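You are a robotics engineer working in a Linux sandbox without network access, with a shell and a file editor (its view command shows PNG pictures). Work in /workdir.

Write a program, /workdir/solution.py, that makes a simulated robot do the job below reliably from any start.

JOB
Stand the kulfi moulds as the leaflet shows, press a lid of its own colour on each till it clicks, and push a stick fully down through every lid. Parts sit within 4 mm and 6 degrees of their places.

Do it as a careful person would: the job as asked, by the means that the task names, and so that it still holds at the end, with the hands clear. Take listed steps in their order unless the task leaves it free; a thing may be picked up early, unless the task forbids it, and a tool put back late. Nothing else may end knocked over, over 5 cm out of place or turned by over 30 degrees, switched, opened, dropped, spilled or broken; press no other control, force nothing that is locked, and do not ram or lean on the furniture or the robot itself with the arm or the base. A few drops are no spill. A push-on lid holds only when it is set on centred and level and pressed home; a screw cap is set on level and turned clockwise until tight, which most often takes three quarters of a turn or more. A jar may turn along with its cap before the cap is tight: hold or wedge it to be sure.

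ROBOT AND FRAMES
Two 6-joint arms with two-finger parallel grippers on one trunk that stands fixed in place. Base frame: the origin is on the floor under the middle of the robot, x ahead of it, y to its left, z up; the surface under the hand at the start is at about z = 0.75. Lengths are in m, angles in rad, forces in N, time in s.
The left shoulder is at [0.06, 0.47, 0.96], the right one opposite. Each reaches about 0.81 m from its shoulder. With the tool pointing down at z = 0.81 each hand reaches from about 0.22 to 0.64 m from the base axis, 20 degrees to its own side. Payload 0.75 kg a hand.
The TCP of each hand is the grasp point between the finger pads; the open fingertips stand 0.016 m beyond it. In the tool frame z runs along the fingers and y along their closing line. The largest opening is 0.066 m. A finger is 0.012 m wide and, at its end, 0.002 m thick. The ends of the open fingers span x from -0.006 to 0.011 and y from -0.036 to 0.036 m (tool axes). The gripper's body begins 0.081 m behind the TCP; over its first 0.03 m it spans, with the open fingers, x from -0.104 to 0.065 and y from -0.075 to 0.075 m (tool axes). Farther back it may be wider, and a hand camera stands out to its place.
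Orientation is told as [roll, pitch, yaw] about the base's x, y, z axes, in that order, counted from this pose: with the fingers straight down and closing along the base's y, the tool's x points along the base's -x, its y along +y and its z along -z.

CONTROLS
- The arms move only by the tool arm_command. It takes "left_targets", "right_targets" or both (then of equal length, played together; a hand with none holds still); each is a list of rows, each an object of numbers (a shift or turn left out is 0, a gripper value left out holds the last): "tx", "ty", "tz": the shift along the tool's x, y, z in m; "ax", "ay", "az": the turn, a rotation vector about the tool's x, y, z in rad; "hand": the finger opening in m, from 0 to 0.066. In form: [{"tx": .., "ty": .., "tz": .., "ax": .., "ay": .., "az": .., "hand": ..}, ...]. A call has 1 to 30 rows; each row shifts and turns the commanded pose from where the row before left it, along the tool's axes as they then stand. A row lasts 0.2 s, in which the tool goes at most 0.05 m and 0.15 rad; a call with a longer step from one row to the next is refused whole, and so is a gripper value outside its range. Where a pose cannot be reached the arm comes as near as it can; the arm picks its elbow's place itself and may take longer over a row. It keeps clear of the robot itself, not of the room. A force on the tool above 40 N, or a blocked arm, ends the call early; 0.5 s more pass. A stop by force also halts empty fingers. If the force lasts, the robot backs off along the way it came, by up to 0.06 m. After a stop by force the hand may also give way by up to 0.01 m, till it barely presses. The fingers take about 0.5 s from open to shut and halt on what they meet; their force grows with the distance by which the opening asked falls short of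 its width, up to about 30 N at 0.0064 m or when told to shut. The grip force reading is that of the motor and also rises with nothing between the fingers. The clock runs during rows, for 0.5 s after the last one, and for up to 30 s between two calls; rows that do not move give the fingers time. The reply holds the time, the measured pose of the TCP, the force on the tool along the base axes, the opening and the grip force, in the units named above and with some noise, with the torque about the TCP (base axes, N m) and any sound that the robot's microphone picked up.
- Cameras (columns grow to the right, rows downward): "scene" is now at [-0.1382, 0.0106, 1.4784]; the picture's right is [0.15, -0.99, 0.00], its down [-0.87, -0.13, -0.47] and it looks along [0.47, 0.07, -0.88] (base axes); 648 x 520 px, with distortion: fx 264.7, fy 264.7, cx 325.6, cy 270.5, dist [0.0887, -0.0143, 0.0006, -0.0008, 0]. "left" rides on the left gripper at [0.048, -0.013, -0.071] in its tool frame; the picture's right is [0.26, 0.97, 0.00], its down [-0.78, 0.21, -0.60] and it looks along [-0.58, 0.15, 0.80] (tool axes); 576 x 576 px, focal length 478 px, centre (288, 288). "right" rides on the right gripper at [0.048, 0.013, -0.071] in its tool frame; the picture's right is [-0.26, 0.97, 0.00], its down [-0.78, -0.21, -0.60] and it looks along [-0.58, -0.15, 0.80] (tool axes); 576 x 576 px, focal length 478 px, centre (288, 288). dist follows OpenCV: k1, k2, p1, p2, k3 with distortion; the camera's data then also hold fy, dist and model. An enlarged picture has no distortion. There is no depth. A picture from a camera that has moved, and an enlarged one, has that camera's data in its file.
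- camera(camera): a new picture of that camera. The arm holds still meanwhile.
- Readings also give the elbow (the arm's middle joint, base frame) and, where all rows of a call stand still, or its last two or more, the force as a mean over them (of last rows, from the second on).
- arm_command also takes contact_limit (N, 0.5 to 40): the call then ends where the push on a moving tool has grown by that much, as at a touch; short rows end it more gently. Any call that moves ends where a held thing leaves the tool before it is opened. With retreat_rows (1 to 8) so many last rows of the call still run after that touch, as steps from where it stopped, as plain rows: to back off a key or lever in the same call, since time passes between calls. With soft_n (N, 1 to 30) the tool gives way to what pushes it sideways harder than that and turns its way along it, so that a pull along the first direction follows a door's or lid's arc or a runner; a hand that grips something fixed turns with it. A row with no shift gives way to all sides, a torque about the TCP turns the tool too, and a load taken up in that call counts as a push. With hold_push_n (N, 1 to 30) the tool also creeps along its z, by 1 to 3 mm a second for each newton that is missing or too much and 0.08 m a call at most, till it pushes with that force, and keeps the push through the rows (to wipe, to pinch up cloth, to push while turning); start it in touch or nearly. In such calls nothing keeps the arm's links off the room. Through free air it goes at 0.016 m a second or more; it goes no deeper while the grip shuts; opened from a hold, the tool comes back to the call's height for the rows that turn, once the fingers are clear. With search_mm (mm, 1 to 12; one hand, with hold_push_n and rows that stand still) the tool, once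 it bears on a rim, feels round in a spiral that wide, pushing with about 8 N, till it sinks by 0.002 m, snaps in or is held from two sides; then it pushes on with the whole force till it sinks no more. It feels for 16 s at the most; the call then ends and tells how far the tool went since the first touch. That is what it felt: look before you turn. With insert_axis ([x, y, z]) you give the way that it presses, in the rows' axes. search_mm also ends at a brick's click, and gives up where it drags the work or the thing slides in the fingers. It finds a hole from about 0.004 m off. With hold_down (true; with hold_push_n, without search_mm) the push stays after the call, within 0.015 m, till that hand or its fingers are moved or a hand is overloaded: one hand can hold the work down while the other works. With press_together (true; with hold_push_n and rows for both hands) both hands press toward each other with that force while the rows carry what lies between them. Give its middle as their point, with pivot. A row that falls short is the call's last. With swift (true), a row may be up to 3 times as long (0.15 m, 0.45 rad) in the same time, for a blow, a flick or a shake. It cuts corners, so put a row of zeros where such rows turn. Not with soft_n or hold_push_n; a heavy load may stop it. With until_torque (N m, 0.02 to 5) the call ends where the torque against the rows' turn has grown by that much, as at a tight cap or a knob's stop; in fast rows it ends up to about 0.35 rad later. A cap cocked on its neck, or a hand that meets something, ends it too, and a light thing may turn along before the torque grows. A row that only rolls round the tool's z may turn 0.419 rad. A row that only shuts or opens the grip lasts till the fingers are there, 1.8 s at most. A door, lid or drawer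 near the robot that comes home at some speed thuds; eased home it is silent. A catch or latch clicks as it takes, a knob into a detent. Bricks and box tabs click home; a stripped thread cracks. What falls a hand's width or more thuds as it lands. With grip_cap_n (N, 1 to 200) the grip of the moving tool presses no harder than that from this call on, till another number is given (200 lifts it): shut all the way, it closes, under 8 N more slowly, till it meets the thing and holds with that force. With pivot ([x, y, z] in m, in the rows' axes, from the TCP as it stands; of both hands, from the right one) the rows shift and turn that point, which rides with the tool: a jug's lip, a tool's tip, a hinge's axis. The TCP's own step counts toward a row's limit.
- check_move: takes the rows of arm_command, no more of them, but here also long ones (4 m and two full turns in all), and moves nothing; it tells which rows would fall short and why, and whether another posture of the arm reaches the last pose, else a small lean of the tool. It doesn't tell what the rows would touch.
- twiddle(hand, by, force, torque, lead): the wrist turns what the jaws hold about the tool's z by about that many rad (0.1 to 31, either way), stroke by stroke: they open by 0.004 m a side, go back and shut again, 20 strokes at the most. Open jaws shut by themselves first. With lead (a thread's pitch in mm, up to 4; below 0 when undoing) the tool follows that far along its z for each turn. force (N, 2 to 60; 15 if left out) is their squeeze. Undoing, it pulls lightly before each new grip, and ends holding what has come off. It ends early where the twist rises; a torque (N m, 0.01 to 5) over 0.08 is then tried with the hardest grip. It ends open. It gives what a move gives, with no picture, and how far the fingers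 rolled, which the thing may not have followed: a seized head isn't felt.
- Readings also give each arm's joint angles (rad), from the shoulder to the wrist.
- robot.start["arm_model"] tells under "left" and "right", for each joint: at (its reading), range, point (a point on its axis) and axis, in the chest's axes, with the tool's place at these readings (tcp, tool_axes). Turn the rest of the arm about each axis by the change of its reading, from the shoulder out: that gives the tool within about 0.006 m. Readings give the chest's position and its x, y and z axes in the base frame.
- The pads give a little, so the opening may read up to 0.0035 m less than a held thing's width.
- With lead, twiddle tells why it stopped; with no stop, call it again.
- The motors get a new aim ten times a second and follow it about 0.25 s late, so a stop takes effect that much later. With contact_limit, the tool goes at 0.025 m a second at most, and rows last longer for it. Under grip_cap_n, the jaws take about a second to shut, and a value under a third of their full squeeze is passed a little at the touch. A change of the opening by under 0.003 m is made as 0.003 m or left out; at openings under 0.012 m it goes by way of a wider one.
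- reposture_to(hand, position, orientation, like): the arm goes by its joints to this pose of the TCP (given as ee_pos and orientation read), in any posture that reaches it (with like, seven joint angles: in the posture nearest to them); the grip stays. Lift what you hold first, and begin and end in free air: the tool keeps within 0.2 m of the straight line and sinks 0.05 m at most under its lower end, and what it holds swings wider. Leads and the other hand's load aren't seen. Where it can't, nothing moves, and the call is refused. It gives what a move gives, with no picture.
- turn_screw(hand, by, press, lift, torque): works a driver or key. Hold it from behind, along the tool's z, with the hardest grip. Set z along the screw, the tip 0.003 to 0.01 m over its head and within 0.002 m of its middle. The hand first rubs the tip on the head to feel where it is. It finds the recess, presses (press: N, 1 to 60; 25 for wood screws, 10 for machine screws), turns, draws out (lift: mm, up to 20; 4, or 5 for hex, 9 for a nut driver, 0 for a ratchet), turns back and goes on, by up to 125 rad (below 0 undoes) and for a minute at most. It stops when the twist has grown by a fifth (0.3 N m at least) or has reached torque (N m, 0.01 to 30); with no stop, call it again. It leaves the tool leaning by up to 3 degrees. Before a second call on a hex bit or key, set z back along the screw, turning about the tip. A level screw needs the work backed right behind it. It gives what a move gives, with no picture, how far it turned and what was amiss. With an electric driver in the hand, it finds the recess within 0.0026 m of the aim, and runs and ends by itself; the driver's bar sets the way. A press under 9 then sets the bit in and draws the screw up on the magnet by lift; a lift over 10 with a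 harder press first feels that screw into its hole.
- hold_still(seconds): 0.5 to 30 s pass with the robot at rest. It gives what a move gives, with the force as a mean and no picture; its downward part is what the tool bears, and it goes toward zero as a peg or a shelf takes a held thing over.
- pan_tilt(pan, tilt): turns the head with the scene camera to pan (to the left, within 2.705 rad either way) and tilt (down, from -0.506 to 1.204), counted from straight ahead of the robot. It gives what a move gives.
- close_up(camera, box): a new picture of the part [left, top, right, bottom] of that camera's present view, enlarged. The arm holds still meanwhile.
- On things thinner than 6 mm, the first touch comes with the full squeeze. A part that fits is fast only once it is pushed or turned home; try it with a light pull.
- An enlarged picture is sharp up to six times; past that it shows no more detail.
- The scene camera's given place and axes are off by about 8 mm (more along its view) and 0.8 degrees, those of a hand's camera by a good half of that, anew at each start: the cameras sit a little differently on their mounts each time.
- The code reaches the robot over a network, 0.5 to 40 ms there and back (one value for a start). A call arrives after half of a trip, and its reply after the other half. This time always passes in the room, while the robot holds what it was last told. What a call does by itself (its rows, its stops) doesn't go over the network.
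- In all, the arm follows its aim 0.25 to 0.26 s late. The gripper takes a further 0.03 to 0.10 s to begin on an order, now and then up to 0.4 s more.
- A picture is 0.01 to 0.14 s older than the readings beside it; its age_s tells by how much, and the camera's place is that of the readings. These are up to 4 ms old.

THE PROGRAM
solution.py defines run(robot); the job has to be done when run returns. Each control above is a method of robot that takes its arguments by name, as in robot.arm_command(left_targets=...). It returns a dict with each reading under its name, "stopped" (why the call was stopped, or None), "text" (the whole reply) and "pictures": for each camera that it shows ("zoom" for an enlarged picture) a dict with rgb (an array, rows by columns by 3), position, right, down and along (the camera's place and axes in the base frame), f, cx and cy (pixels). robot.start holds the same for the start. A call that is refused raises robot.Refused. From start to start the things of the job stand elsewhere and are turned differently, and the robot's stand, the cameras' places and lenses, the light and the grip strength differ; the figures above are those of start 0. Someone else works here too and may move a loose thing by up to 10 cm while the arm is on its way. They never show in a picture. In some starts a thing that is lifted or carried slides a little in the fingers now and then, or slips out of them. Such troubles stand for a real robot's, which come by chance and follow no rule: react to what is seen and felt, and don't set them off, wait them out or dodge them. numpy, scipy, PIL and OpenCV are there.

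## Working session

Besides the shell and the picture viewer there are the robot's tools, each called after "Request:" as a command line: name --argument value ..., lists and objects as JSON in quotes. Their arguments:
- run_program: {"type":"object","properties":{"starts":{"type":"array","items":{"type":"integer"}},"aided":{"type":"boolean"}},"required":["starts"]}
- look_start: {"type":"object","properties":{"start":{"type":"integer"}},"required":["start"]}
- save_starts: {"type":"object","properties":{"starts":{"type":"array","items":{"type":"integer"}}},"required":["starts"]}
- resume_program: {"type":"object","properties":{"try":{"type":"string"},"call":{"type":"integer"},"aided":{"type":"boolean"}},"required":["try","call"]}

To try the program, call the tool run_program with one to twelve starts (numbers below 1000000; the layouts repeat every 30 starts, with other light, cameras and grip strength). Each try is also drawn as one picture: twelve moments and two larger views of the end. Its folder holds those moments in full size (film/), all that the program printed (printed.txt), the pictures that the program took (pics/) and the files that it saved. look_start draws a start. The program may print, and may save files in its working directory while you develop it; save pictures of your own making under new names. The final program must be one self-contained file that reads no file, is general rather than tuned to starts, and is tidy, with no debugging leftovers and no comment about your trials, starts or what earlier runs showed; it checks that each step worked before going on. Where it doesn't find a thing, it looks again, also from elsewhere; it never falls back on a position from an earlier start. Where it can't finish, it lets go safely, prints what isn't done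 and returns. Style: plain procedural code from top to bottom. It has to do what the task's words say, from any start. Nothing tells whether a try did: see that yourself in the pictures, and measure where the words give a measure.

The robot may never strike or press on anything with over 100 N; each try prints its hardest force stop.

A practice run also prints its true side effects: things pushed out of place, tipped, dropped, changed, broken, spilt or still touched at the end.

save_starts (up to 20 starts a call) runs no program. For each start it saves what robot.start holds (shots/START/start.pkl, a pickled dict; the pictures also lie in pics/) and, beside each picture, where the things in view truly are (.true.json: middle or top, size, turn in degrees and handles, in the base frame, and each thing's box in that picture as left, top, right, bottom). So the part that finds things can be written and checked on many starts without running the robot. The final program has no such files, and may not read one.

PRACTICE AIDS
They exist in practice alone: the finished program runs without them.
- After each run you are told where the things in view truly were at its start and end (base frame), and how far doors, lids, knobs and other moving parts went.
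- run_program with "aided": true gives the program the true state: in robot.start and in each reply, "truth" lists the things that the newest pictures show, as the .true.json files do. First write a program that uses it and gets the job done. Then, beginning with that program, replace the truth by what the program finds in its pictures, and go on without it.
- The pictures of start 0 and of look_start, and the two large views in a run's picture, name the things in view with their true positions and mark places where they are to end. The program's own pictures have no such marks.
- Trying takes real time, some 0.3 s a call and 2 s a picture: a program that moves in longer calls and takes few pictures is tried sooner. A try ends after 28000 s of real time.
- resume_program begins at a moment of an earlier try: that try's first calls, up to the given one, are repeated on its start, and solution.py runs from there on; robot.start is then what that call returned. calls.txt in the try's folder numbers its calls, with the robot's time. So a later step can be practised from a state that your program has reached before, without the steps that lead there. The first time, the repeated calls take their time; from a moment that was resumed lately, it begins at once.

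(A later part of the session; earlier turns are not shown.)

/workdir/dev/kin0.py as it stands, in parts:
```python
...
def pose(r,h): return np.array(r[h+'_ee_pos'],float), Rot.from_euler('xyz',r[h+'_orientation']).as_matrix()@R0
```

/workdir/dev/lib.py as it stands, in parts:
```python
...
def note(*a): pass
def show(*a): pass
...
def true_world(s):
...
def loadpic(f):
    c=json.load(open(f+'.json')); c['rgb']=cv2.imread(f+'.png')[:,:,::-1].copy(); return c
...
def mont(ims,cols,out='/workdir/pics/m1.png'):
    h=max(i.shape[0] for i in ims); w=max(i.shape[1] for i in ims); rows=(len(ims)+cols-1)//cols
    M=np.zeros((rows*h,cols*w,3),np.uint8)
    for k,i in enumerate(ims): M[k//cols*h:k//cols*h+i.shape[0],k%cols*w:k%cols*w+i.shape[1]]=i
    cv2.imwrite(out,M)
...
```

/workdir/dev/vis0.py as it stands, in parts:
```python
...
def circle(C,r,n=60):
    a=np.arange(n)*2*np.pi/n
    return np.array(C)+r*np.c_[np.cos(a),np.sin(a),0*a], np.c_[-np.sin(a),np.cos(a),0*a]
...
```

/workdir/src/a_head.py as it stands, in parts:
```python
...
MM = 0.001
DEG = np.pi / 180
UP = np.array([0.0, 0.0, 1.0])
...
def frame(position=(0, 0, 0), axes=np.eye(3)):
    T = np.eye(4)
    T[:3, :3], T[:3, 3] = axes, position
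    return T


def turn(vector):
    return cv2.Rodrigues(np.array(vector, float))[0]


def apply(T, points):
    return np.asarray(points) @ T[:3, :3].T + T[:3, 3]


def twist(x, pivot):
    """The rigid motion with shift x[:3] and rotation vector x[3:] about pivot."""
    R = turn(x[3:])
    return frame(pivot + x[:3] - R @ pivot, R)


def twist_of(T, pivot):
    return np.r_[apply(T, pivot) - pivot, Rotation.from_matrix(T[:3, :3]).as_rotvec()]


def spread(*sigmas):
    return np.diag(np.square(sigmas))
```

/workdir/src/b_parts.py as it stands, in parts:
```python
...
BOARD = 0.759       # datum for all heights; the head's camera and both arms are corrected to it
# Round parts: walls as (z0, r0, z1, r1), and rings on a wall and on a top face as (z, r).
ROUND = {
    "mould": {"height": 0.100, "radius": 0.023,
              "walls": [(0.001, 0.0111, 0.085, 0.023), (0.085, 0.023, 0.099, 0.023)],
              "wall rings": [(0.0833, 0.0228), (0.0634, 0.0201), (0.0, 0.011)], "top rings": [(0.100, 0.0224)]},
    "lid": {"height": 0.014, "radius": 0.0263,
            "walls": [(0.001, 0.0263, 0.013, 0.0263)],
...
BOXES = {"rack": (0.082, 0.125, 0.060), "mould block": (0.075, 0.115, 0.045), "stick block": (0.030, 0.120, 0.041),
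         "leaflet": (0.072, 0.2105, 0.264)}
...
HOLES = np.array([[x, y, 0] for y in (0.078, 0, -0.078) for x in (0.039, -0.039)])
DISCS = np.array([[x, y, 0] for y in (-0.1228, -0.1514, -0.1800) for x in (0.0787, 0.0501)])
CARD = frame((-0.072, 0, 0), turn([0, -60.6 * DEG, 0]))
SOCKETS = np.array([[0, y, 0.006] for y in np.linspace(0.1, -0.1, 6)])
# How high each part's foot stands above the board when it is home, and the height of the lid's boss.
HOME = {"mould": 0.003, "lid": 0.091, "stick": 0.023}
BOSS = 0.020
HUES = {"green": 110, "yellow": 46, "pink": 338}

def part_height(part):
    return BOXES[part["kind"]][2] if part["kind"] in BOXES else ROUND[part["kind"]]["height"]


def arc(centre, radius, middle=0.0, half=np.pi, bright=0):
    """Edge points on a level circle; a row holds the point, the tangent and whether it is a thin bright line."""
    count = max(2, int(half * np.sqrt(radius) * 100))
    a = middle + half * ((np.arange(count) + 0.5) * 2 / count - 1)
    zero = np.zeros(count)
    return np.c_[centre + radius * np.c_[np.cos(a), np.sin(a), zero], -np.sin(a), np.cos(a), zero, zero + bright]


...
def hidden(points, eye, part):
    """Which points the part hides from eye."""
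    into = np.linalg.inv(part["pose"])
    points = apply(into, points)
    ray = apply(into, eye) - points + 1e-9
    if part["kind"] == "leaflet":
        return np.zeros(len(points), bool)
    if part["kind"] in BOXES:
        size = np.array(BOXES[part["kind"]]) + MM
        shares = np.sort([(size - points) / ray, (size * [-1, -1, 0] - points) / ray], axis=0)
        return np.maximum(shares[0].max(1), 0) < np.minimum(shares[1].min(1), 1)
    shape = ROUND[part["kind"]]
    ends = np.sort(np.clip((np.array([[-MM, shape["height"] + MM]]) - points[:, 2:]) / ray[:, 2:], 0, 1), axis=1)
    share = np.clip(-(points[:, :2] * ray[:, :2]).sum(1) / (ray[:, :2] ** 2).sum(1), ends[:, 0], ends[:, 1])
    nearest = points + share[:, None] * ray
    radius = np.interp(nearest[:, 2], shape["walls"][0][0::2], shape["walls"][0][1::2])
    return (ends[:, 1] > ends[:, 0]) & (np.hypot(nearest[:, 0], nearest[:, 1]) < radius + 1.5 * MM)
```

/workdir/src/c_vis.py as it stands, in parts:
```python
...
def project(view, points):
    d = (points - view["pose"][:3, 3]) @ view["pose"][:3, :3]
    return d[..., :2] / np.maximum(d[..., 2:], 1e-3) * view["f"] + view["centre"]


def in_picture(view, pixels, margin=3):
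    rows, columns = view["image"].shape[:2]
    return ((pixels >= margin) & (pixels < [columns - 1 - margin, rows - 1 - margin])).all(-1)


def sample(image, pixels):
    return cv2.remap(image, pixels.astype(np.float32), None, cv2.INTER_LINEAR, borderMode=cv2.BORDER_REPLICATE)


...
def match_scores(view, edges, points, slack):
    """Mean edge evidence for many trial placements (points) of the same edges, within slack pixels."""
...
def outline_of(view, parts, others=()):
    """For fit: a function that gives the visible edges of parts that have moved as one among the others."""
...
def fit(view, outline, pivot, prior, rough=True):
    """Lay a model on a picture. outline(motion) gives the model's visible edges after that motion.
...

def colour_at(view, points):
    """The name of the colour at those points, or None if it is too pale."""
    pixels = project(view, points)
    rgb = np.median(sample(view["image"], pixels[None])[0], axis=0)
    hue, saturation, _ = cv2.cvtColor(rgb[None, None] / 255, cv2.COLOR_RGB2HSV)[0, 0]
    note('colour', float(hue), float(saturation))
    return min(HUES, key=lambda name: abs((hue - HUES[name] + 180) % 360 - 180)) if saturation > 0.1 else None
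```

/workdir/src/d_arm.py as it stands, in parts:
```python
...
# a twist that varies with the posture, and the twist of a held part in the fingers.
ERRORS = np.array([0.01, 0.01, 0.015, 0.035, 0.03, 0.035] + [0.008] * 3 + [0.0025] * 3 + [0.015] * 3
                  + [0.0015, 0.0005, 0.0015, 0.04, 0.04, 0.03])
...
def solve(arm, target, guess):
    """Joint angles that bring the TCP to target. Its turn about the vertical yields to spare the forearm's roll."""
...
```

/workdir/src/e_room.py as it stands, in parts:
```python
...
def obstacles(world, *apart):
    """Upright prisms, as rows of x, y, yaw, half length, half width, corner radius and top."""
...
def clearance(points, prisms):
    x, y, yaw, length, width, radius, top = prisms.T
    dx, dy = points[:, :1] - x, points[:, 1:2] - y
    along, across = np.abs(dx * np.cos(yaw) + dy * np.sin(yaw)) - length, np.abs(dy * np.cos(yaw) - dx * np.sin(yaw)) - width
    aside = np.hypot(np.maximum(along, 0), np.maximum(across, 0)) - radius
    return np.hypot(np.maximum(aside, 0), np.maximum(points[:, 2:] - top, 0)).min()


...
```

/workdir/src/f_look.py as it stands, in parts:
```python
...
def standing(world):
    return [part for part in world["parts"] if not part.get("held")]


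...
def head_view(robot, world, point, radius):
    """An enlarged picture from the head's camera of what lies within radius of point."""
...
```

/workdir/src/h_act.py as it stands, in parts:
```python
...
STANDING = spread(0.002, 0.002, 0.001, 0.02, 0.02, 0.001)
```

View /workdir/pics/m1.png

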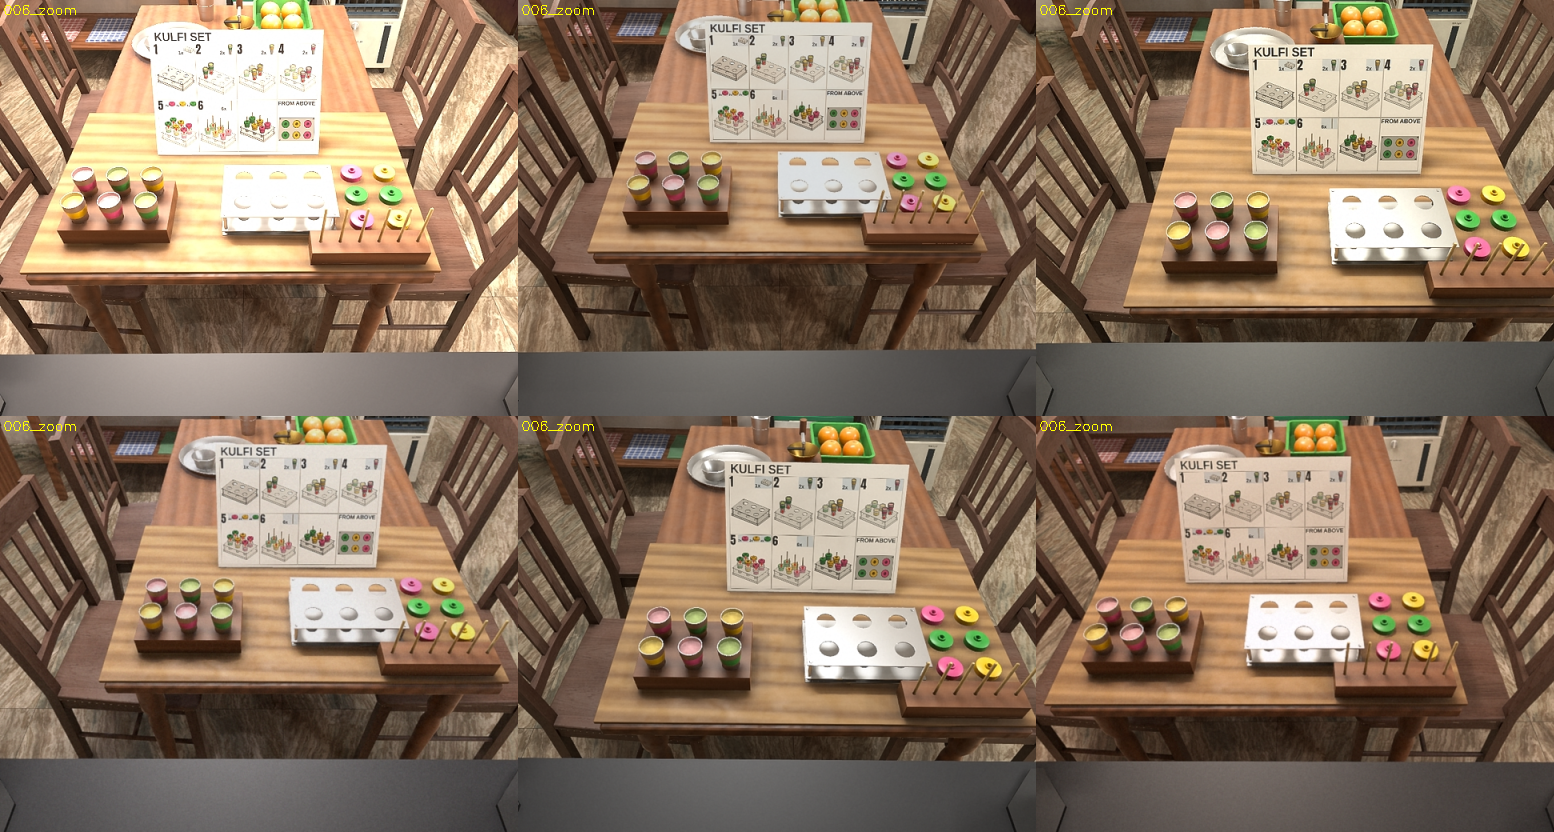

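```bash
cd /workdir && python3 - <<'E'
p='src/b_parts.py'; s=open(p).read()
s=s.replace('''SOCKETS = np.array([[0, y, 0.006] for y in np.linspace(0.1, -0.1, 6)])
''','''# What the blocks hold at first, and where.
SOCKETS = {"mould block": ("mould", [[x, y, 0] for x in (-0.04, 0.04) for y in (-0.075, 0, 0.075)]),
           "stick block": ("stick", [[0, y, 0.006] for y in np.linspace(0.1, -0.1, 6)])}
''')
s=s.replace('''    into = np.linalg.inv(part["pose"])
    points = apply(into, points)
    ray = apply(into, eye) - points + 1e-9
    if part["kind"] == "leaflet":
        return np.zeros(len(points), bool)
    if part["kind"] in BOXES:
        size = np.array(BOXES[part["kind"]]) + MM
''','''    card = part["kind"] == "leaflet"
    into = np.linalg.inv(part["pose"] @ CARD @ frame((0.15, 0, 0)) if card else part["pose"])
    points = apply(into, points)
    ray = apply(into, eye) - points + 1e-9
    if part["kind"] in BOXES:
        size = np.array((0.15, BOXES["leaflet"][1], 0) if card else BOXES[part["kind"]]) + MM
''')
open(p,'w').write(s)
E
cat > src/f_survey.py <<'E'


# ---------------------------------------------------------------- finding things with the head's camera

TABLE = (np.array([0.55, 0.0, BOARD]), np.array([0.3, 0.6]))    # middle and half size of the region to search
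HEAD = spread(0.008, 0.006, 0.008, 0.012, 0.012, 0.012)
SLID = spread(0.006, 0.006, 0.0002, 0.0005, 0.0005, 0.04)
TURNS = np.arange(-42, 43, 6) * DEG


def contents(world, holder):
    return [part for part in world["parts"] if part.get("in") is holder]


def shift_group(group, motion):
    for part in group:
        part["pose"] = motion @ part["pose"]


def scan(view, group, region, yaws):
    """Likely places on the board for a group of parts, as motions with the best first."""
    middle, half = region
    origin = frame(group[0]["pose"][:3, 3] * [-1, -1, 0])
    steps = np.arange(-0.075, 0.075, 0.005) + 0.0025
    offsets = np.array([[x, y, 0] for x in steps for y in steps])
    outline, found = outline_of(view, group), []
    for x in np.arange(0.075 - half[0], half[0], 0.15) + middle[0]:
        for y in np.arange(0.075 - half[1], half[1], 0.15) + middle[1]:
            for yaw in yaws:
                motion = frame((x, y, 0), turn(UP * yaw)) @ origin
                edges = outline(motion)
                if len(edges) >= 30:
                    edges = edges[::max(1, len(edges) // 90)]
                    scores = match_scores(view, edges, edges[:, :3] + offsets[:, None], 3)
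                    grid = scores.reshape(len(steps), -1)
                    peaks = np.flatnonzero((grid == cv2.dilate(grid, np.ones((7, 7)))) & (grid > 0.1))
                    found += [(scores[k], frame(offsets[k]) @ motion) for k in peaks]
    motions, spots = [], np.zeros((0, 3))
    for score, motion in sorted(found, key=lambda item: -item[0]):
        spot = apply(motion, group[0]["pose"][:3, 3])
        if (np.linalg.norm(spots - spot, axis=1) > 0.02).all():
            motions, spots = motions + [motion], np.r_[spots, [spot]]
    note('scan', group[0]['kind'], np.array(sorted((f[0] for f in found), reverse=True)[:8]) * 100)
    return motions


def close_view(robot, world, part):
    """A sharp head picture that shows the part; one that was taken in this survey serves again."""
    size = max(BOXES.get(part["kind"], [0.07]))
    middle = apply(part["pose"], UP * part_height(part) / 2)
    for view in world["views"]:
        if in_picture(view, project(view, middle), view["f"] * size / np.linalg.norm(middle - view["pose"][:3, 3])):
            return view
    world["views"].append(head_view(robot, world, middle, max(0.2, 1.4 * size)))
    return world["views"][-1]


def confirm(robot, world, group, prior, least):
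    """Fit a group of parts to a close view, and correct their poses if they are seen there."""
    view, pivot = close_view(robot, world, group[0]), group[0]["pose"][:3, 3]
    outline = outline_of(view, group, [part for part in standing(world) if not any(part is p for p in group)])
    motion, _, share = fit(view, outline, pivot, prior)
    shown = len(outline(motion)) / max(1, len(outline_of(view, group)(motion)))
    note('confirm', group[0]['kind'], pivot * 1000, share, shown, twist_of(motion, pivot) * 1000)
    show('confirm', view, outline(motion))
    if share < least or shown < 0.3:
        return False
    shift_group(group, motion)
    return True


def level_head(robot, world, rack):
    """Find the rack and take it as the datum that corrects the head camera's stated pose."""
    overview = head_view(robot, world, TABLE[0], 0.62)
    for motion in scan(overview, [rack], TABLE, TURNS)[:4]:
        trial = dict(rack, pose=motion @ rack["pose"])
        pivot, lever = trial["pose"][:3, 3], np.eye(6)
        lever[:3, 3:] = np.cross(np.eye(3), pivot - overview["pose"][:3, 3]).T
        prior, before = lever @ HEAD @ lever.T + SLID, trial["pose"]
        if confirm(robot, world, [trial], prior, 0.55):
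            seen = twist_of(trial["pose"] @ np.linalg.inv(before), pivot)
            world["head fix"] = np.linalg.inv(twist(lever @ HEAD @ lever.T @ np.linalg.solve(prior, seen), pivot))
            rack["pose"] = world["head fix"] @ trial["pose"]
            return True
    return False
E
cat > dev/fake.py <<'E'
from lib import *
import lib
class Fake:
    def __init__(s,st,run='015'):
        d=f'/workdir/runs/{run}_start{st}/pics/'; s.lens=loadpic(d+'005_scene'); s.z=[loadpic(f[:-4]) for f in sorted(glob.glob(d+'*zoom.png'))]; s.n=0
    def camera(s,camera): return {'pictures':{'scene':s.lens}}
    def pan_tilt(s,**k): pass
    def close_up(s,camera,box):
        s.n+=1; L=s.lens; m=(np.array([box[0]+box[2],box[1]+box[3]])/2-[L['cx'],L['cy']])/L['f']; k1,k2=L['dist'][:2]; u=m.copy()
        for _ in range(9): u=m/(1+k1*(u@u)+k2*(u@u)**2)
        R=np.array([L['right'],L['down'],L['along']]).T; a=R@np.r_[u,1]; a/=np.linalg.norm(a); r=np.cross(R[:,1],a); r/=np.linalg.norm(r); R=np.c_[r,np.cross(a,r),a]
        f=L['f']*648/(box[2]-box[0])*(1+u@u)**.75; yy,xx=np.mgrid[:520,:648]; D=np.dstack([(xx-323.5)/f,(yy-259.5)/f,np.ones(xx.shape)])@R.T
        out=np.zeros((520,648,3),np.uint8); best=np.zeros((520,648))
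        for k,c in enumerate(s.z if f>900 else s.z[:1]):
            d=D@np.array([c['right'],c['down'],c['along']]).T; p=(d[...,:2]/d[...,2:]*c['f']+[c['cx']-.5,c['cy']-.5]).astype(np.float32)
            m=np.minimum(np.minimum(p[...,0],647-p[...,0]),np.minimum(p[...,1],519-p[...,1])); w=np.where(m>1,m+1000*(k>0),0); t=w>best
            out[t]=cv2.remap(c['rgb'],p,None,cv2.INTER_CUBIC)[t]; best[t]=w[t]
        return {'pictures':{'zoom':dict(rgb=out,position=L['position'],right=R[:,0],down=R[:,1],along=R[:,2],f=f,cx=324,cy=260)}}
def loud(on=True):
    def n(*a): print(*[np.round(x,1) if isinstance(x,np.ndarray) else round(float(x),2) if isinstance(x,float) else x for x in a])
    lib.note=n if on else (lambda *a:None)
E
cat > dev/t10.py <<'E'
from fake import *
loud()
for s in (4,9,16,5,31,36):
    rb=Fake(s); W=true_world(s); t=time.time()
    world={'parts':[],'head fix':np.eye(4),'lens':rb.lens,'views':[]}
    rack={'kind':'rack','pose':frame(TABLE[0])}
    print(s,level_head(rb,world,rack),(rack['pose'][:3,3]-W[-1]['pose'][:3,3])*1000,twist_of(world['head fix'],np.array(rb.lens['position']))*1000,time.time()-t)
    ov=head_view(rb,world,rack['pose'][:3,3]+[.05,.06,0],.62)
    for kind in ('mould block','stick block','leaflet','lid'):
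        g=[{'kind':kind,'pose':frame(TABLE[0])}]
        if kind in SOCKETS: g+=[{'kind':SOCKETS[kind][0],'pose':frame(TABLE[0]+p)} for p in SOCKETS[kind][1]]
        t=time.time(); M=scan(ov,g,(TABLE[0]+[.15*(kind=='leaflet'),0,0],TABLE[1]),TURNS if kind!='lid' else [0])
        T=np.array([p['pose'][:3,3] for p in W if p['kind']==kind])
        print('   ',[int(np.linalg.norm(apply(m,TABLE[0])-T,axis=1).min()*1000) for m in M[:4 if kind!='lid' else 20]],round(time.time()-t,1))
E
cd dev && python3 t10.py
```

```text
scan rack [47.2 45.1 44.  43.  40.2 38.3 38.  36.1]
confirm rack [552.5 327.5 759. ] 0.37 1.0 [-8.5 -9.  15.8  1.2 -5.6  6. ]
confirm rack [547.5 -42.5 759. ] 0.87 1.0 [-0.8 -1.8  2.4  2.   8.6  6.7]
4 True [-12.9874   8.9437   0.0243] [-3.5318  1.0488 -8.1475 -1.9616 -8.5102  1.7351] 4.954669237136841
scan mould block [55.6 41.5 40.1 39.2 35.3 34.5 34.2 34.1]
    [19, 69, 84, 158] 5.4
scan stick block [57.7 49.  47.4 46.1 46.1 41.  40.8 39.7]
    [14, 34, 49, 69] 5.0
scan leaflet [58.4 45.9 45.9 38.2 34.2 34.  33.8 33.8]
    [18, 17, 44, 20] 4.4
scan lid [58.3 58.2 57.3 54.1 49.5 47.2 43.1 42.7]
    [21, 19, 15, 18, 19, 17, 593, 677, 508, 592, 673, 507, 498, 583, 514, 272, 97, 470, 498, 502] 0.3
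scan rack [63.3 45.2 44.9 43.4 43.1 42.4 40.5 40.1]
confirm rack [ 602.5 -127.5  759. ] 0.98 1.0 [ 6.1 -0.  -8.8 13.6  4.8 12. ]
9 True [-6.2846 21.9591  0.0568] [ -6.6058   3.1212   3.5891 -13.5698  -4.7633   5.4196] 4.623034954071045
scan mould block [58.9 44.7 42.  41.4 40.8 33.6 32.7 32.6]
    [25, 53, 98, 303] 5.2
scan stick block [56.1 48.2 47.  44.9 43.2 42.1 41.5 39.5]
    [23, 62, 19, 102] 4.9
scan leaflet [58.6 48.3 44.9 39.2 39.  34.9 34.8 33.6]
    [28, 43, 58, 2] 4.6
scan lid [59.5 58.  56.5 55.2 53.3 48.  45.1 44.1]
    [25, 23, 25, 28, 24, 22, 507, 592, 678, 507, 592, 677, 203, 282, 588, 128, 200, 503, 120, 668] 0.3
scan rack [64.8 44.5 44.3 41.8 40.5 37.9 37.2 36.8]
confirm rack [ 472.5 -202.5  759. ] 0.98 1.0 [-2.1  0.7  0.1  0.3 -7.9  1.9]
16 True [7.242  0.4753 0.0187] [ 4.9201 -0.4752  4.4867 -0.3069  7.8388  0.8534] 4.695300102233887
scan mould block [59.8 51.8 40.8 39.3 38.8 37.9 37.8 36.5]
    [7, 341, 77, 72] 5.1
scan stick block [48.9 46.4 45.4 45.3 44.2 42.5 42.5 42.2]
    [7, 43, 895, 931] 4.7
scan leaflet [58.1 46.3 42.9 37.2 35.1 34.8 34.6 34. ]
    [8, 22, 109, 29] 4.6
scan lid [62.1 60.4 59.  56.6 50.8 49.9 47.7 44.9]
    [3, 5, 5, 6, 5, 6, 562, 647, 477, 647, 562, 478, 258, 502, 267, 173, 456, 266, 558, 317] 0.3
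scan rack [60.4 45.6 45.3 41.4 40.  39.  38.6 38.6]
confirm rack [ 562.5 -197.5  759. ] 0.98 1.0 [ 6.7 -2.6 -7.1  2.   2.8 -3.6]
5 True [3.2838 3.533  0.0093] [-5.8525  1.4764  4.7242 -1.9723 -2.8374  1.6212] 4.532113313674927
scan mould block [55.6 44.  39.7 39.7 39.3 38.7 37.5 36. ]
    [3, 392, 361, 72] 5.1
scan stick block [56.1 48.4 46.2 43.6 42.  41.7 40.5 39.8]
    [7, 32, 47, 921] 4.8
scan leaflet [58.5 47.4 44.2 38.5 38.3 36.1 35.  34.8]
    [4, 27, 28, 41] 4.3
scan lid [59.3 57.  56.4 55.8 51.5 43.8 42.5 42.2]
    [7, 5, 7, 4, 7, 477, 562, 567, 652, 267, 477, 652, 187, 493, 4, 456, 178, 396, 267, 290] 0.3
scan rack [67.4 46.  45.7 44.7 42.3 38.4 38.1 36.2]
confirm rack [ 462.5 -182.5  759. ] 0.98 1.0 [ 2.7 -1.5 -1.9 19.5 -1.3  0.6]
31 True [ 1.3389 14.9991  0.096 ] [ -2.2991   5.0067  -0.891  -19.4017   1.2793   9.8429] 4.556361436843872
scan mould block [58.8 39.8 39.6 38.4 32.  31.1 31.  30.9]
    [17, 57, 92, 79] 5.3
scan stick block [51.9 44.8 43.  42.1 41.2 40.8 40.4 39.8]
    [12, 52, 942, 22] 4.9
scan leaflet [59.5 45.1 43.  35.7 35.7 34.4 34.  33.9]
    [18, 48, 33, 11] 4.6
scan lid [61.8 60.2 59.  57.7 51.2 48.6 48.5 48.3]
    [17, 19, 17, 19, 14, 17, 960, 577, 663, 492, 578, 493, 273, 662, 892, 510, 189, 506, 277, 464] 0.3
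scan rack [62.1 47.5 42.2 40.8 39.7 39.4 38.8 38.4]
confirm rack [507.5 -17.5 759. ] 0.99 1.0 [  9.4  -3.1 -11.8 -13.4   6.3  -5.7]
36 True [  0.0332 -13.0489   0.0528] [-8.9883 -2.0761  8.0134 13.3334 -6.2859 -4.4164] 4.567305326461792
scan mould block [56.6 41.7 41.5 38.3 33.4 31.5 29.4 29.4]
    [12, 87, 62, 137] 5.5
scan stick block [57.7 46.8 44.2 43.7 43.3 40.4 39.3 38.9]
    [12, 48, 27, 132] 5.3
scan leaflet [57.7 44.6 41.7 37.7 35.6 34.2 34.  33.5]
    [16, 41, 32, 34] 4.3
scan lid [61.3 60.  59.6 59.3 56.1 48.4 46.9 45.9]
    [14, 12, 16, 13, 11, 247, 13, 487, 190, 657, 572, 488, 572, 247, 172, 657, 91, 174, 443, 494] 0.3
```

```bash
cd /workdir && python3 - <<'E'
p='src/b_parts.py'; s=open(p).read()
s=s.replace('''"mould": {"height": 0.100, "radius": 0.023,''','''"mould": {"height": 0.100, "radius": 0.023, "paint": (0.088, 0.023),''')
s=s.replace('''"lid": {"height": 0.014, "radius": 0.0263,''','''"lid": {"height": 0.014, "radius": 0.0263, "paint": (0.014, 0.019),''')
s=s.replace('''# Round parts: walls as (z0, r0, z1, r1), and rings on a wall and on a top face as (z, r).''','''# Round parts: walls as (z0, r0, z1, r1); rings on a wall, on a top face and where the colour shows as (z, r).''')
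open(p,'w').write(s)
p='src/d_arm.py'; s=open(p).read()
s=s.replace("ERRORS = np.array([0.01, 0.01, 0.015, 0.035, 0.03, 0.035] + [0.008] * 3 + [0.0025] * 3 + [0.015] * 3","ERRORS = np.array([0.015, 0.01, 0.015, 0.035, 0.03, 0.035] + [0.013, 0.013, 0.008] + [0.0025] * 3 + [0.015] * 3")
open(p,'w').write(s)
p='src/f_survey.py'; s=open(p).read()
s+='''

def colour_of(robot, world, part):
    view = close_view(robot, world, part)
    eye = apply(np.linalg.inv(part["pose"]), view["pose"][:3, 3])
    z, radius = ROUND[part["kind"]]["paint"]
    return colour_at(view, apply(part["pose"], arc(UP * z, radius, np.arctan2(eye[1], eye[0]), 1.0)[:, :3]))


def find_holder(robot, world, overview, kind):
    """Look for the rack, a block or the leaflet where it was last seen, and then all over the table."""
    known = [part for part in world["parts"] if part["kind"] == kind]
    if known:
        group = known + contents(world, known[0])
        if confirm(robot, world, group, SLID, 0.6):
            return True
        world["parts"] = [part for part in world["parts"] if not any(part is p for p in group)]
    else:
        group = [{"kind": kind, "pose": frame(TABLE[0])}]
        inmate, sockets = SOCKETS.get(kind, (None, []))
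        group += [{"kind": inmate, "pose": frame(TABLE[0] + socket), "in": group[0]} for socket in sockets]
    heading = np.arctan2(*group[0]["pose"][1::-1, 0])
    for motion in scan(overview, group, (TABLE[0] + [0.15 * (kind == "leaflet"), 0, 0], TABLE[1]), TURNS - heading)[:5]:
        trial = [dict(part, pose=motion @ part["pose"]) for part in group]
        if confirm(robot, world, trial, SLID, 0.6):
            shift_group(group, trial[0]["pose"] @ np.linalg.inv(group[0]["pose"]))
            world["parts"] += group
            return True
    return False


def find_loose(robot, world, overview, kind):
    """Add the parts of this kind that stand on the board and are not known yet."""
    for rest, yaws in RESTS[kind]:
        if sum(part["kind"] == kind for part in world["parts"]) == len(HOLES):
            return
        sample_part, tries = {"kind": kind, "pose": frame(TABLE[0]) @ rest}, 0
        for motion in scan(overview, [sample_part], TABLE, yaws)[:40]:
            part = {"kind": kind, "pose": motion @ sample_part["pose"]}
            middle = apply(part["pose"], UP * part_height(part) / 2)
            if clearance(middle[None], obstacles(world)) < 0.7 * ROUND[kind]["radius"] \\
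                    or any(hidden(middle[None] + UP * 0.01, overview["pose"][:3, 3], p)[0]
                           for p in standing(world) if p["kind"] != "stick"):
                continue
            if confirm(robot, world, [part], SLID, 0.7) and (kind == "stick" or colour_of(robot, world, part)):
                world["parts"].append(part)
            else:
                tries += 1
            if tries == 6 or sum(p["kind"] == kind for p in world["parts"]) == len(HOLES):
                break


def read_leaflet(robot, world):
    """The colours that the leaflet's view from above gives the holes, or None."""
    leaflet = next(part for part in world["parts"] if part["kind"] == "leaflet")
    view = head_view(robot, world, apply(leaflet["pose"] @ CARD, DISCS.mean(0)), 0.15)
    colours = [colour_at(view, apply(leaflet["pose"] @ CARD, arc(disc, 0.0065)[:, :3])) for disc in DISCS]
    return colours if all(colours) else None


def survey(robot, world, pan):
    """Find all things anew from the head. Returns whether the rack, the leaflet and every part were seen."""
    robot.pan_tilt(pan=pan, tilt=0.85)
    world["lens"], world["views"] = robot.camera(camera="scene")["pictures"]["scene"], []
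    if not world["rack"]:
        rack = {"kind": "rack", "pose": frame(TABLE[0])}
        if not level_head(robot, world, rack):
            return False
        world["parts"], world["rack"], world["views"] = [rack], rack, []
    overview = head_view(robot, world, world["rack"]["pose"][:3, 3] + [0.03, 0, 0], 0.62)
    found = [find_holder(robot, world, overview, kind) for kind in BOXES]
    for part in standing(world):
        if part["kind"] in ROUND and part.get("in") is not world["rack"] and not confirm(robot, world, [part], STANDING, 0.5):
            world["parts"] = [p for p in world["parts"] if p is not part]
    for kind in ROUND:
        find_loose(robot, world, overview, kind)
    for part in standing(world):
        if part["kind"] in ("mould", "lid") and not part.get("colour"):
            part["colour"] = colour_of(robot, world, part)
    if found[-1] and not world["colours"]:
        world["colours"] = read_leaflet(robot, world)
    return found[0] and bool(world["colours"]) and sum(part["kind"] in ROUND for part in world["parts"]) == 3 * len(HOLES)
'''
s=s.replace('''TURNS = np.arange(-42, 43, 6) * DEG
''','''TURNS = np.arange(-42, 43, 6) * DEG
RESTS = {"mould": [(np.eye(4), [0])], "lid": [(np.eye(4), [0])], "stick": []}
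''')
open(p,'w').write(s)
E
cat > dev/t10.py <<'E'
from fake import *
log=[]
lib.note=lambda *a: log.append(a)
for s in (4,9,16,5,31,36):
    rb=Fake(s); W=true_world(s); t=time.time(); log.clear()
    world={'parts':[],'head fix':np.eye(4),'rack':None,'colours':None}
    ok=survey(rb,world,0); print(s,ok,world['colours'],rb.n,round(time.time()-t))
    print('  ',' '.join(f"{a[1][:2]+a[1][-1]}{a[3]:.2f}/{a[4]:.1f}" for a in log if a[0]=='confirm'))
    print('  ',' '.join(f"{a[1]:.0f}/{a[2]:.2f}" for a in log if a[0]=='colour'))
    M=W[-1]['pose']@np.linalg.inv(world['rack']['pose']); out=[]
    for p in world['parts']:
        q=min((q for q in W if q['kind']==p['kind']),key=lambda q:np.linalg.norm(q['pose'][:3,3]-(M@p['pose'])[:3,3]))
        out.append(p['kind'][:2]+str(np.round(((M@p['pose'])[:3,3]-q['pose'][:3,3])*1000).astype(int)).replace(' ',',').replace(',,',',')+('' if p.get('colour')==q.get('colour') else 'COLOUR'))
    print('  ',' '.join(out))
E
cd dev && python3 t10.py
```

```text
4 False ['green', 'green', 'yellow', 'yellow', 'pink', 'pink'] 12 23
   rak0.37/1.0 rak0.87/1.0 rak0.87/1.0 mok0.95/1.0 stk0.75/1.0 let0.69/1.0 mod0.96/0.7 mod0.93/0.7 mod0.96/0.7 mod0.96/0.7 mod0.97/0.7 mod0.97/0.7 stk0.88/0.7 stk0.64/0.7 stk0.82/0.7 stk0.76/0.7 stk0.79/0.7 stk0.75/0.7 lid0.90/1.0 lid0.94/1.0 lid0.96/1.0 lid0.89/1.0 lid0.88/0.7 lid0.87/0.7 lid0.48/1.0 lid0.43/1.0 lid0.41/1.0
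   301/0.00 105/0.29 100/0.21 60/0.06 302/0.10 60/0.22 28/0.51 25/0.48 23/0.48 27/0.53 22/0.51 23/0.51 105/0.29 100/0.21 60/0.22 111/0.54 111/0.54 39/0.83 38/0.84 349/0.64 349/0.64
   ra[0,0,0] mo[-1,1,0] mo[-1,1,0]COLOUR mo[-1,0,0]COLOUR mo[-1,0,0] mo[-1,1,0] mo[-1,1,0]COLOUR mo[-1,0,0]COLOUR st[-1,1,0] st[-1,1,0] st[-1,1,0] st[-1,1,0] st[-1,1,0] st[-1,1,0] st[0,1,0] le[1,0,0] li[-1,1,0] li[-1,1,0] li[-1,1,0]
9 True ['green', 'green', 'yellow', 'yellow', 'pink', 'pink'] 9 21
   rak0.98/1.0 rak0.98/1.0 mok0.94/1.0 stk0.71/1.0 let0.70/1.0 mod0.93/0.7 mod0.94/0.7 mod0.94/0.7 mod0.95/0.7 mod0.95/0.7 mod0.95/0.7 stk0.82/0.7 stk0.67/0.7 stk0.83/0.7 stk0.79/0.7 stk0.70/0.7 stk0.87/0.7 lid0.94/1.0 lid0.90/1.0 lid0.93/1.0 lid0.90/1.0 lid0.84/0.7 lid0.85/0.7
   116/0.46 115/0.41 339/0.40 51/0.58 55/0.58 335/0.33 26/0.56 26/0.53 22/0.52 25/0.59 19/0.52 24/0.55 116/0.46 115/0.41 339/0.40 51/0.58 55/0.58 335/0.33 114/0.56 114/0.55 40/0.84 40/0.84 347/0.65 347/0.65
   ra[0,0,0] mo[-1,1,0] mo[-1,1,0]COLOUR mo[-1,1,0]COLOUR mo[-1,1,0] mo[-1,1,0] mo[-1,1,0]COLOUR mo[-1,1,0]COLOUR st[-1,0,0] st[-1,1,0] st[-1,0,0] st[-1,0,0] st[-1,0,0] st[-1,1,0] st[-1,1,0] le[1,0,0] li[-1,1,0] li[-1,1,0] li[-1,1,0] li[-1,1,0] li[-1,1,0] li[-1,1,0]
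16 True ['green', 'green', 'yellow', 'yellow', 'pink', 'pink'] 9 20
   rak0.98/1.0 rak0.98/1.0 mok0.93/1.0 stk0.84/1.0 let0.73/1.0 mod0.94/0.7 mod0.92/0.7 mod0.93/0.7 mod0.94/0.7 mod0.95/0.7 mod0.90/0.7 stk0.89/0.7 stk0.86/0.7 stk0.89/0.7 stk0.84/0.7 stk0.78/0.7 stk0.95/0.7 lid0.98/1.0 lid0.85/1.0 lid0.98/1.0 lid0.91/1.0 lid0.93/0.8 lid0.92/0.7
   115/0.46 341/0.42 116/0.50 53/0.62 50/0.69 342/0.56 30/0.57 29/0.54 29/0.54 29/0.61 23/0.58 25/0.55 115/0.46 341/0.42 116/0.50 53/0.62 50/0.69 342/0.56 114/0.56 114/0.56 41/0.84 41/0.84 349/0.63 349/0.64
   ra[0,0,0] mo[-1,1,0] mo[-1,1,0]COLOUR mo[-1,1,0]COLOUR mo[-1,1,0] mo[-1,1,0] mo[-1,1,0]COLOUR mo[-1,1,0]COLOUR st[-1,1,0] st[-1,1,0] st[-1,1,0] st[-1,1,0] st[-1,1,0] st[-1,1,0] st[0,1,0] le[1,0,0] li[-1,1,0] li[-1,1,0] li[-1,1,0] li[-1,1,0] li[-1,1,0] li[-1,1,0]
5 True ['green', 'green', 'yellow', 'yellow', 'pink', 'pink'] 10 21
   rak0.98/1.0 rak0.98/1.0 mok0.92/1.0 stk0.79/1.0 let0.69/1.0 mod0.90/0.7 mod0.92/0.7 mod0.93/0.7 mod0.94/0.7 mod0.96/0.7 mod0.92/0.7 stk0.88/0.7 stk0.78/0.7 stk0.66/0.7 stk0.79/0.7 stk0.74/0.7 stk0.93/0.7 lid0.95/1.0 lid0.83/1.0 lid0.95/1.0 lid0.92/1.0 lid0.87/0.7 lid0.37/1.0 lid0.16/0.8 lid0.98/0.6
   119/0.43 338/0.46 121/0.47 48/0.66 339/0.55 47/0.73 29/0.54 26/0.51 27/0.53 28/0.53 22/0.52 23/0.52 119/0.43 338/0.46 121/0.47 48/0.66 339/0.55 47/0.73 117/0.54 116/0.54 40/0.83 40/0.83 345/0.65 346/0.65
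   ra[0,0,0] mo[-1,1,0] mo[-1,1,0]COLOUR mo[-1,1,0]COLOUR mo[-1,1,0] mo[-1,1,0] mo[-1,1,0]COLOUR mo[-1,1,0]COLOUR st[-1,1,0] st[-1,1,0] st[-1,1,0] st[-1,1,0] st[-1,1,0] st[-1,1,0] st[0,1,0] le[1,0,0] li[-1,1,0] li[-1,1,0] li[-1,1,0] li[-1,1,0] li[-1,1,0] li[-1,1,0]
31 True ['green', 'green', 'yellow', 'yellow', 'pink', 'pink'] 9 21
   rak0.98/1.0 rak0.97/1.0 mok0.92/1.0 stk0.79/1.0 let0.74/1.0 mod0.95/0.7 mod0.92/0.7 mod0.94/0.7 mod0.94/0.7 mod0.94/0.7 mod0.92/0.7 stk0.71/0.7 stk0.67/0.7 stk0.87/0.7 stk0.78/0.7 stk0.78/0.7 stk0.89/0.7 lid0.96/1.0 lid0.98/1.0 lid0.85/1.0 lid0.92/1.0 lid0.89/0.8 lid0.88/0.7
   119/0.44 119/0.49 339/0.47 50/0.66 47/0.72 340/0.56 30/0.53 26/0.50 28/0.50 28/0.56 23/0.55 23/0.52 119/0.44 119/0.49 339/0.47 50/0.66 47/0.72 340/0.56 116/0.53 115/0.55 41/0.83 41/0.83 347/0.63 347/0.64
   ra[0,0,0] mo[-1,1,0] mo[-1,1,0]COLOUR mo[-1,1,0]COLOUR mo[-1,2,0] mo[-1,1,0] mo[-1,2,0]COLOUR mo[-1,2,0]COLOUR st[-1,1,0] st[0,1,0] st[0,1,0] st[-1,1,0] st[0,1,0] st[0,1,0] st[0,1,0] le[1,0,0] li[-1,1,0] li[-1,1,0] li[-1,1,0] li[-1,2,0] li[-1,1,0] li[-1,1,0]
36 True ['green', 'green', 'yellow', 'yellow', 'pink', 'pink'] 9 22
   rak0.99/1.0 rak0.98/1.0 mok0.93/1.0 stk0.70/1.0 let0.72/1.0 mod0.93/0.7 mod0.92/0.7 mod0.94/0.7 mod0.97/0.7 mod0.97/0.7 mod0.94/0.7 stk0.95/0.7 stk0.61/0.7 stk0.84/0.7 stk0.61/0.7 stk0.68/0.7 stk0.67/0.7 lid0.98/1.0 lid0.98/1.0 lid0.90/1.0 lid0.87/1.0 lid0.86/0.8 lid0.89/0.7
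   107/0.38 110/0.46 48/0.55 343/0.40 45/0.65 346/0.54 26/0.53 25/0.52 24/0.53 25/0.55 23/0.53 20/0.48 107/0.38 110/0.46 48/0.55 343/0.40 45/0.65 346/0.54 110/0.58 109/0.58 38/0.86 37/0.87 349/0.68 350/0.67
   ra[0,0,0] mo[-1,0,0] mo[-1,0,0]COLOUR mo[-1,0,0]COLOUR mo[-1,0,0] mo[-1,0,0] mo[-1,0,0]COLOUR mo[-1,0,0]COLOUR st[-1,1,0] st[-1,1,0] st[-1,1,0] st[-1,1,0] st[-1,1,0] st[-1,0,0] st[-2,0,0] le[1,0,0] li[-1,0,0] li[-1,0,0] li[-1,0,0] li[-1,0,0] li[-1,1,0] li[-1,0,0]
```

```bash
cd /workdir && python3 - <<'E'
import cv2,numpy as np
a=cv2.imread('runs/015_start4/pics/007_zoom.png'); b=cv2.imread('runs/015_start4/pics/009_zoom.png'); c=cv2.imread('runs/015_start36/pics/007_zoom.png'); d=cv2.imread('runs/015_start9/pics/009_zoom.png')
cv2.imwrite('pics/m1.png',np.vstack([np.hstack([a[:340],b[:340]]),np.hstack([c[:340],d[:340]])]))
E
```

```text
(no output)
```

View /workdir/pics/m1.png

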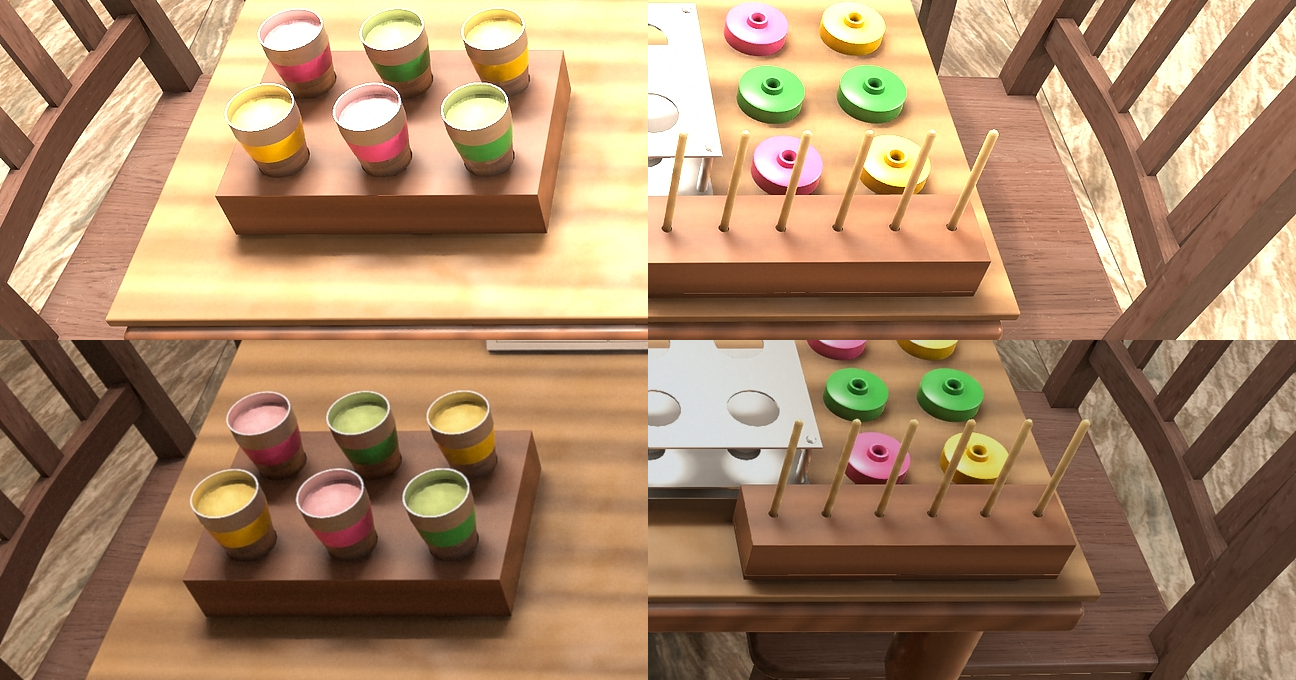

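```bash
cd /workdir && python3 - <<'E'
p='src/b_parts.py'; s=open(p).read()
s=s.replace('"paint": (0.088, 0.023)','"paint": [(0.077, 0.022), (0.070, 0.021)]').replace('"paint": (0.014, 0.019)','"paint": [(0.007, 0.0263), (0.014, 0.021), (0.017, 0.0081)]')
open(p,'w').write(s)
p='src/f_survey.py'; s=open(p).read()
s=s.replace('''    z, radius = ROUND[part["kind"]]["paint"]
    return colour_at(view, apply(part["pose"], arc(UP * z, radius, np.arctan2(eye[1], eye[0]), 1.0)[:, :3]))
''','''    rings = [arc(UP * z, radius, np.arctan2(eye[1], eye[0]), 1.1) for z, radius in ROUND[part["kind"]]["paint"]]
    points = apply(part["pose"], np.concatenate(rings)[:, :3])
    for other in standing(world):
        if other is not part:
            points = points[~hidden(points, view["pose"][:3, 3], other)]
    return colour_at(view, points)
''')
open(p,'w').write(s)
p='src/c_vis.py'; s=open(p).read()
i=s.index('def colour_at')
s=s[:i]+'''def colour_at(view, points):
    """The name of the colour that most of those points have, or None."""
    if len(points) < 5:
        return None
    hue, saturation, _ = cv2.cvtColor(sample(view["image"], project(view, points)[None]) / 255, cv2.COLOR_RGB2HSV)[0].T
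    votes = {name: np.mean((np.abs((hue - middle + 180) % 360 - 180) < width) & (saturation > 0.25))
             for name, (middle, width) in HUES.items()}
    best = max(votes, key=votes.get)
    note('colour', best, votes[best], sum(votes.values()) - votes[best], float(np.median(hue)))
    return best if votes[best] > max(0.25, 0.7 * sum(votes.values())) else None
'''
open(p,'w').write(s)
p='src/b_parts.py'; s=open(p).read()
s=s.replace('HUES = {"green": 110, "yellow": 46, "pink": 338}','HUES = {"green": (115, 35), "yellow": (48, 16), "pink": (333, 30)}')
open(p,'w').write(s)
E
cd dev && sed -i "s|f\"{a\[1\]:.0f}/{a\[2\]:.2f}\"|f\"{a[1][0]}{a[2]:.1f}/{a[3]:.1f}/{a[4]:.0f}\"|" t10.py && sed -i "s|print('  ',' '.join(out))|print('  ',[o for o in out if 'COL' in o])|; /a\[0\]=='confirm'/d" t10.py && python3 t10.py
```

```text
4 True ['green', 'green', 'yellow', 'yellow', 'pink', 'pink'] 10 22
   p0.6/0.0/344 g0.7/0.0/95 g0.6/0.0/92 y0.7/0.0/42 p0.6/0.0/310 y0.6/0.0/42 g0.8/0.1/95 p0.9/0.0/352 y1.0/0.0/38 y0.9/0.0/40 g0.5/0.3/82 p1.0/0.0/353 p0.6/0.0/344 g0.7/0.0/95 g0.6/0.0/92 y0.7/0.0/42 p0.6/0.0/310 y0.6/0.0/42 g1.0/0.0/111 g1.0/0.0/111 y1.0/0.0/39 y1.0/0.0/38 p1.0/0.0/349 p1.0/0.0/349
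   ['mo[-1,1,0]COLOUR']
9 True ['green', 'green', 'yellow', 'yellow', 'pink', 'pink'] 9 21
   g1.0/0.0/113 g0.8/0.0/112 p1.0/0.0/346 y1.0/0.0/41 y0.8/0.0/40 p0.7/0.0/337 g1.0/0.0/99 p1.0/0.0/349 y1.0/0.0/39 y1.0/0.0/41 g0.7/0.1/92 p0.9/0.0/353 g1.0/0.0/113 g0.8/0.0/112 p1.0/0.0/346 y1.0/0.0/41 y0.8/0.0/40 p0.7/0.0/337 g1.0/0.0/114 g1.0/0.0/114 y1.0/0.0/40 y1.0/0.0/40 p1.0/0.0/347 p1.0/0.0/347
   []
16 True ['green', 'green', 'yellow', 'yellow', 'pink', 'pink'] 9 20
   g0.8/0.0/111 p1.0/0.0/345 g1.0/0.0/113 y1.0/0.0/42 y0.9/0.0/39 p0.7/0.0/342 g0.7/0.1/95 p0.8/0.0/351 y1.0/0.0/39 y1.0/0.0/40 g0.5/0.3/83 p0.8/0.0/352 g0.8/0.0/111 p1.0/0.0/345 g1.0/0.0/113 y1.0/0.0/42 y0.9/0.0/39 p0.7/0.0/342 g1.0/0.0/114 g1.0/0.0/114 y1.0/0.0/41 y1.0/0.0/41 p1.0/0.0/349 p1.0/0.0/349
   ['mo[-1,1,0]COLOUR']
5 True ['green', 'green', 'yellow', 'yellow', 'pink', 'pink'] 10 20
   g0.9/0.0/117 p1.0/0.0/344 g1.0/0.0/115 y1.0/0.0/42 p0.8/0.0/339 y0.9/0.0/39 g0.8/0.1/95 p1.0/0.0/349 y1.0/0.0/39 y0.9/0.0/40 g0.6/0.3/88 p0.9/0.0/351 g0.9/0.0/117 p1.0/0.0/344 g1.0/0.0/115 y1.0/0.0/42 p0.8/0.0/339 y0.9/0.0/39 g1.0/0.0/117 g1.0/0.0/116 y1.0/0.0/40 y1.0/0.0/40 p1.0/0.0/346 p1.0/0.0/346
   []
31 True ['green', 'green', 'yellow', 'yellow', 'pink', 'pink'] 9 20
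   g0.9/0.0/118 g1.0/0.0/118 p1.0/0.0/344 y1.0/0.0/42 y1.0/0.0/39 p0.9/0.0/340 g0.8/0.1/96 p1.0/0.0/349 y1.0/0.0/40 y0.9/0.0/41 g0.6/0.2/88 p0.9/0.0/352 g0.9/0.0/118 g1.0/0.0/118 p1.0/0.0/344 y1.0/0.0/42 y1.0/0.0/39 p0.9/0.0/340 g1.0/0.0/116 g1.0/0.0/115 y1.0/0.0/41 y1.0/0.0/41 p1.0/0.0/347 p1.0/0.0/347
   []
36 True ['green', 'green', 'yellow', 'yellow', 'pink', 'pink'] 9 21
   g0.8/0.0/102 g0.9/0.0/104 y1.0/0.0/40 p1.0/0.0/347 y0.8/0.0/37 p0.9/0.0/345 g0.8/0.1/96 p1.0/0.0/351 y0.9/0.0/37 y0.9/0.0/39 g0.6/0.2/82 p0.9/0.0/352 g0.8/0.0/102 g0.9/0.0/104 y1.0/0.0/40 p1.0/0.0/347 y0.8/0.0/37 p0.9/0.0/345 g1.0/0.0/110 g1.0/0.0/109 y1.0/0.0/37 y1.0/0.0/37 p1.0/0.0/349 p1.0/0.0/349
   []
```

```bash
cd /workdir/dev && cat > t11.py <<'E'
from fake import *
ims=[]
old=lib.colour_at
def ca(view,points):
    u=project(view,points); c=u.mean(0).astype(int)
    if len(points)>22 and view['f']>900 and len(ims)<60:
        im=cv2.resize(np.clip(cv2.getRectSubPix(view['image'],(80,80),(float(c[0]),float(c[1]))),0,255).astype(np.uint8)[:,:,::-1],None,fx=2,fy=2)
        for p in (u-c+39.5)*2: cv2.circle(im,tuple(p.astype(int).tolist()),1,(255,0,0))
        ims.append(im)
    return old(view,points)
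lib.colour_at=ca
for s in (4,):
    rb=Fake(s); world={'parts':[],'head fix':np.eye(4),'rack':None,'colours':None}; survey(rb,world,0)
mont(ims,6)
E
python3 t11.py
```

```text
(no output)
```

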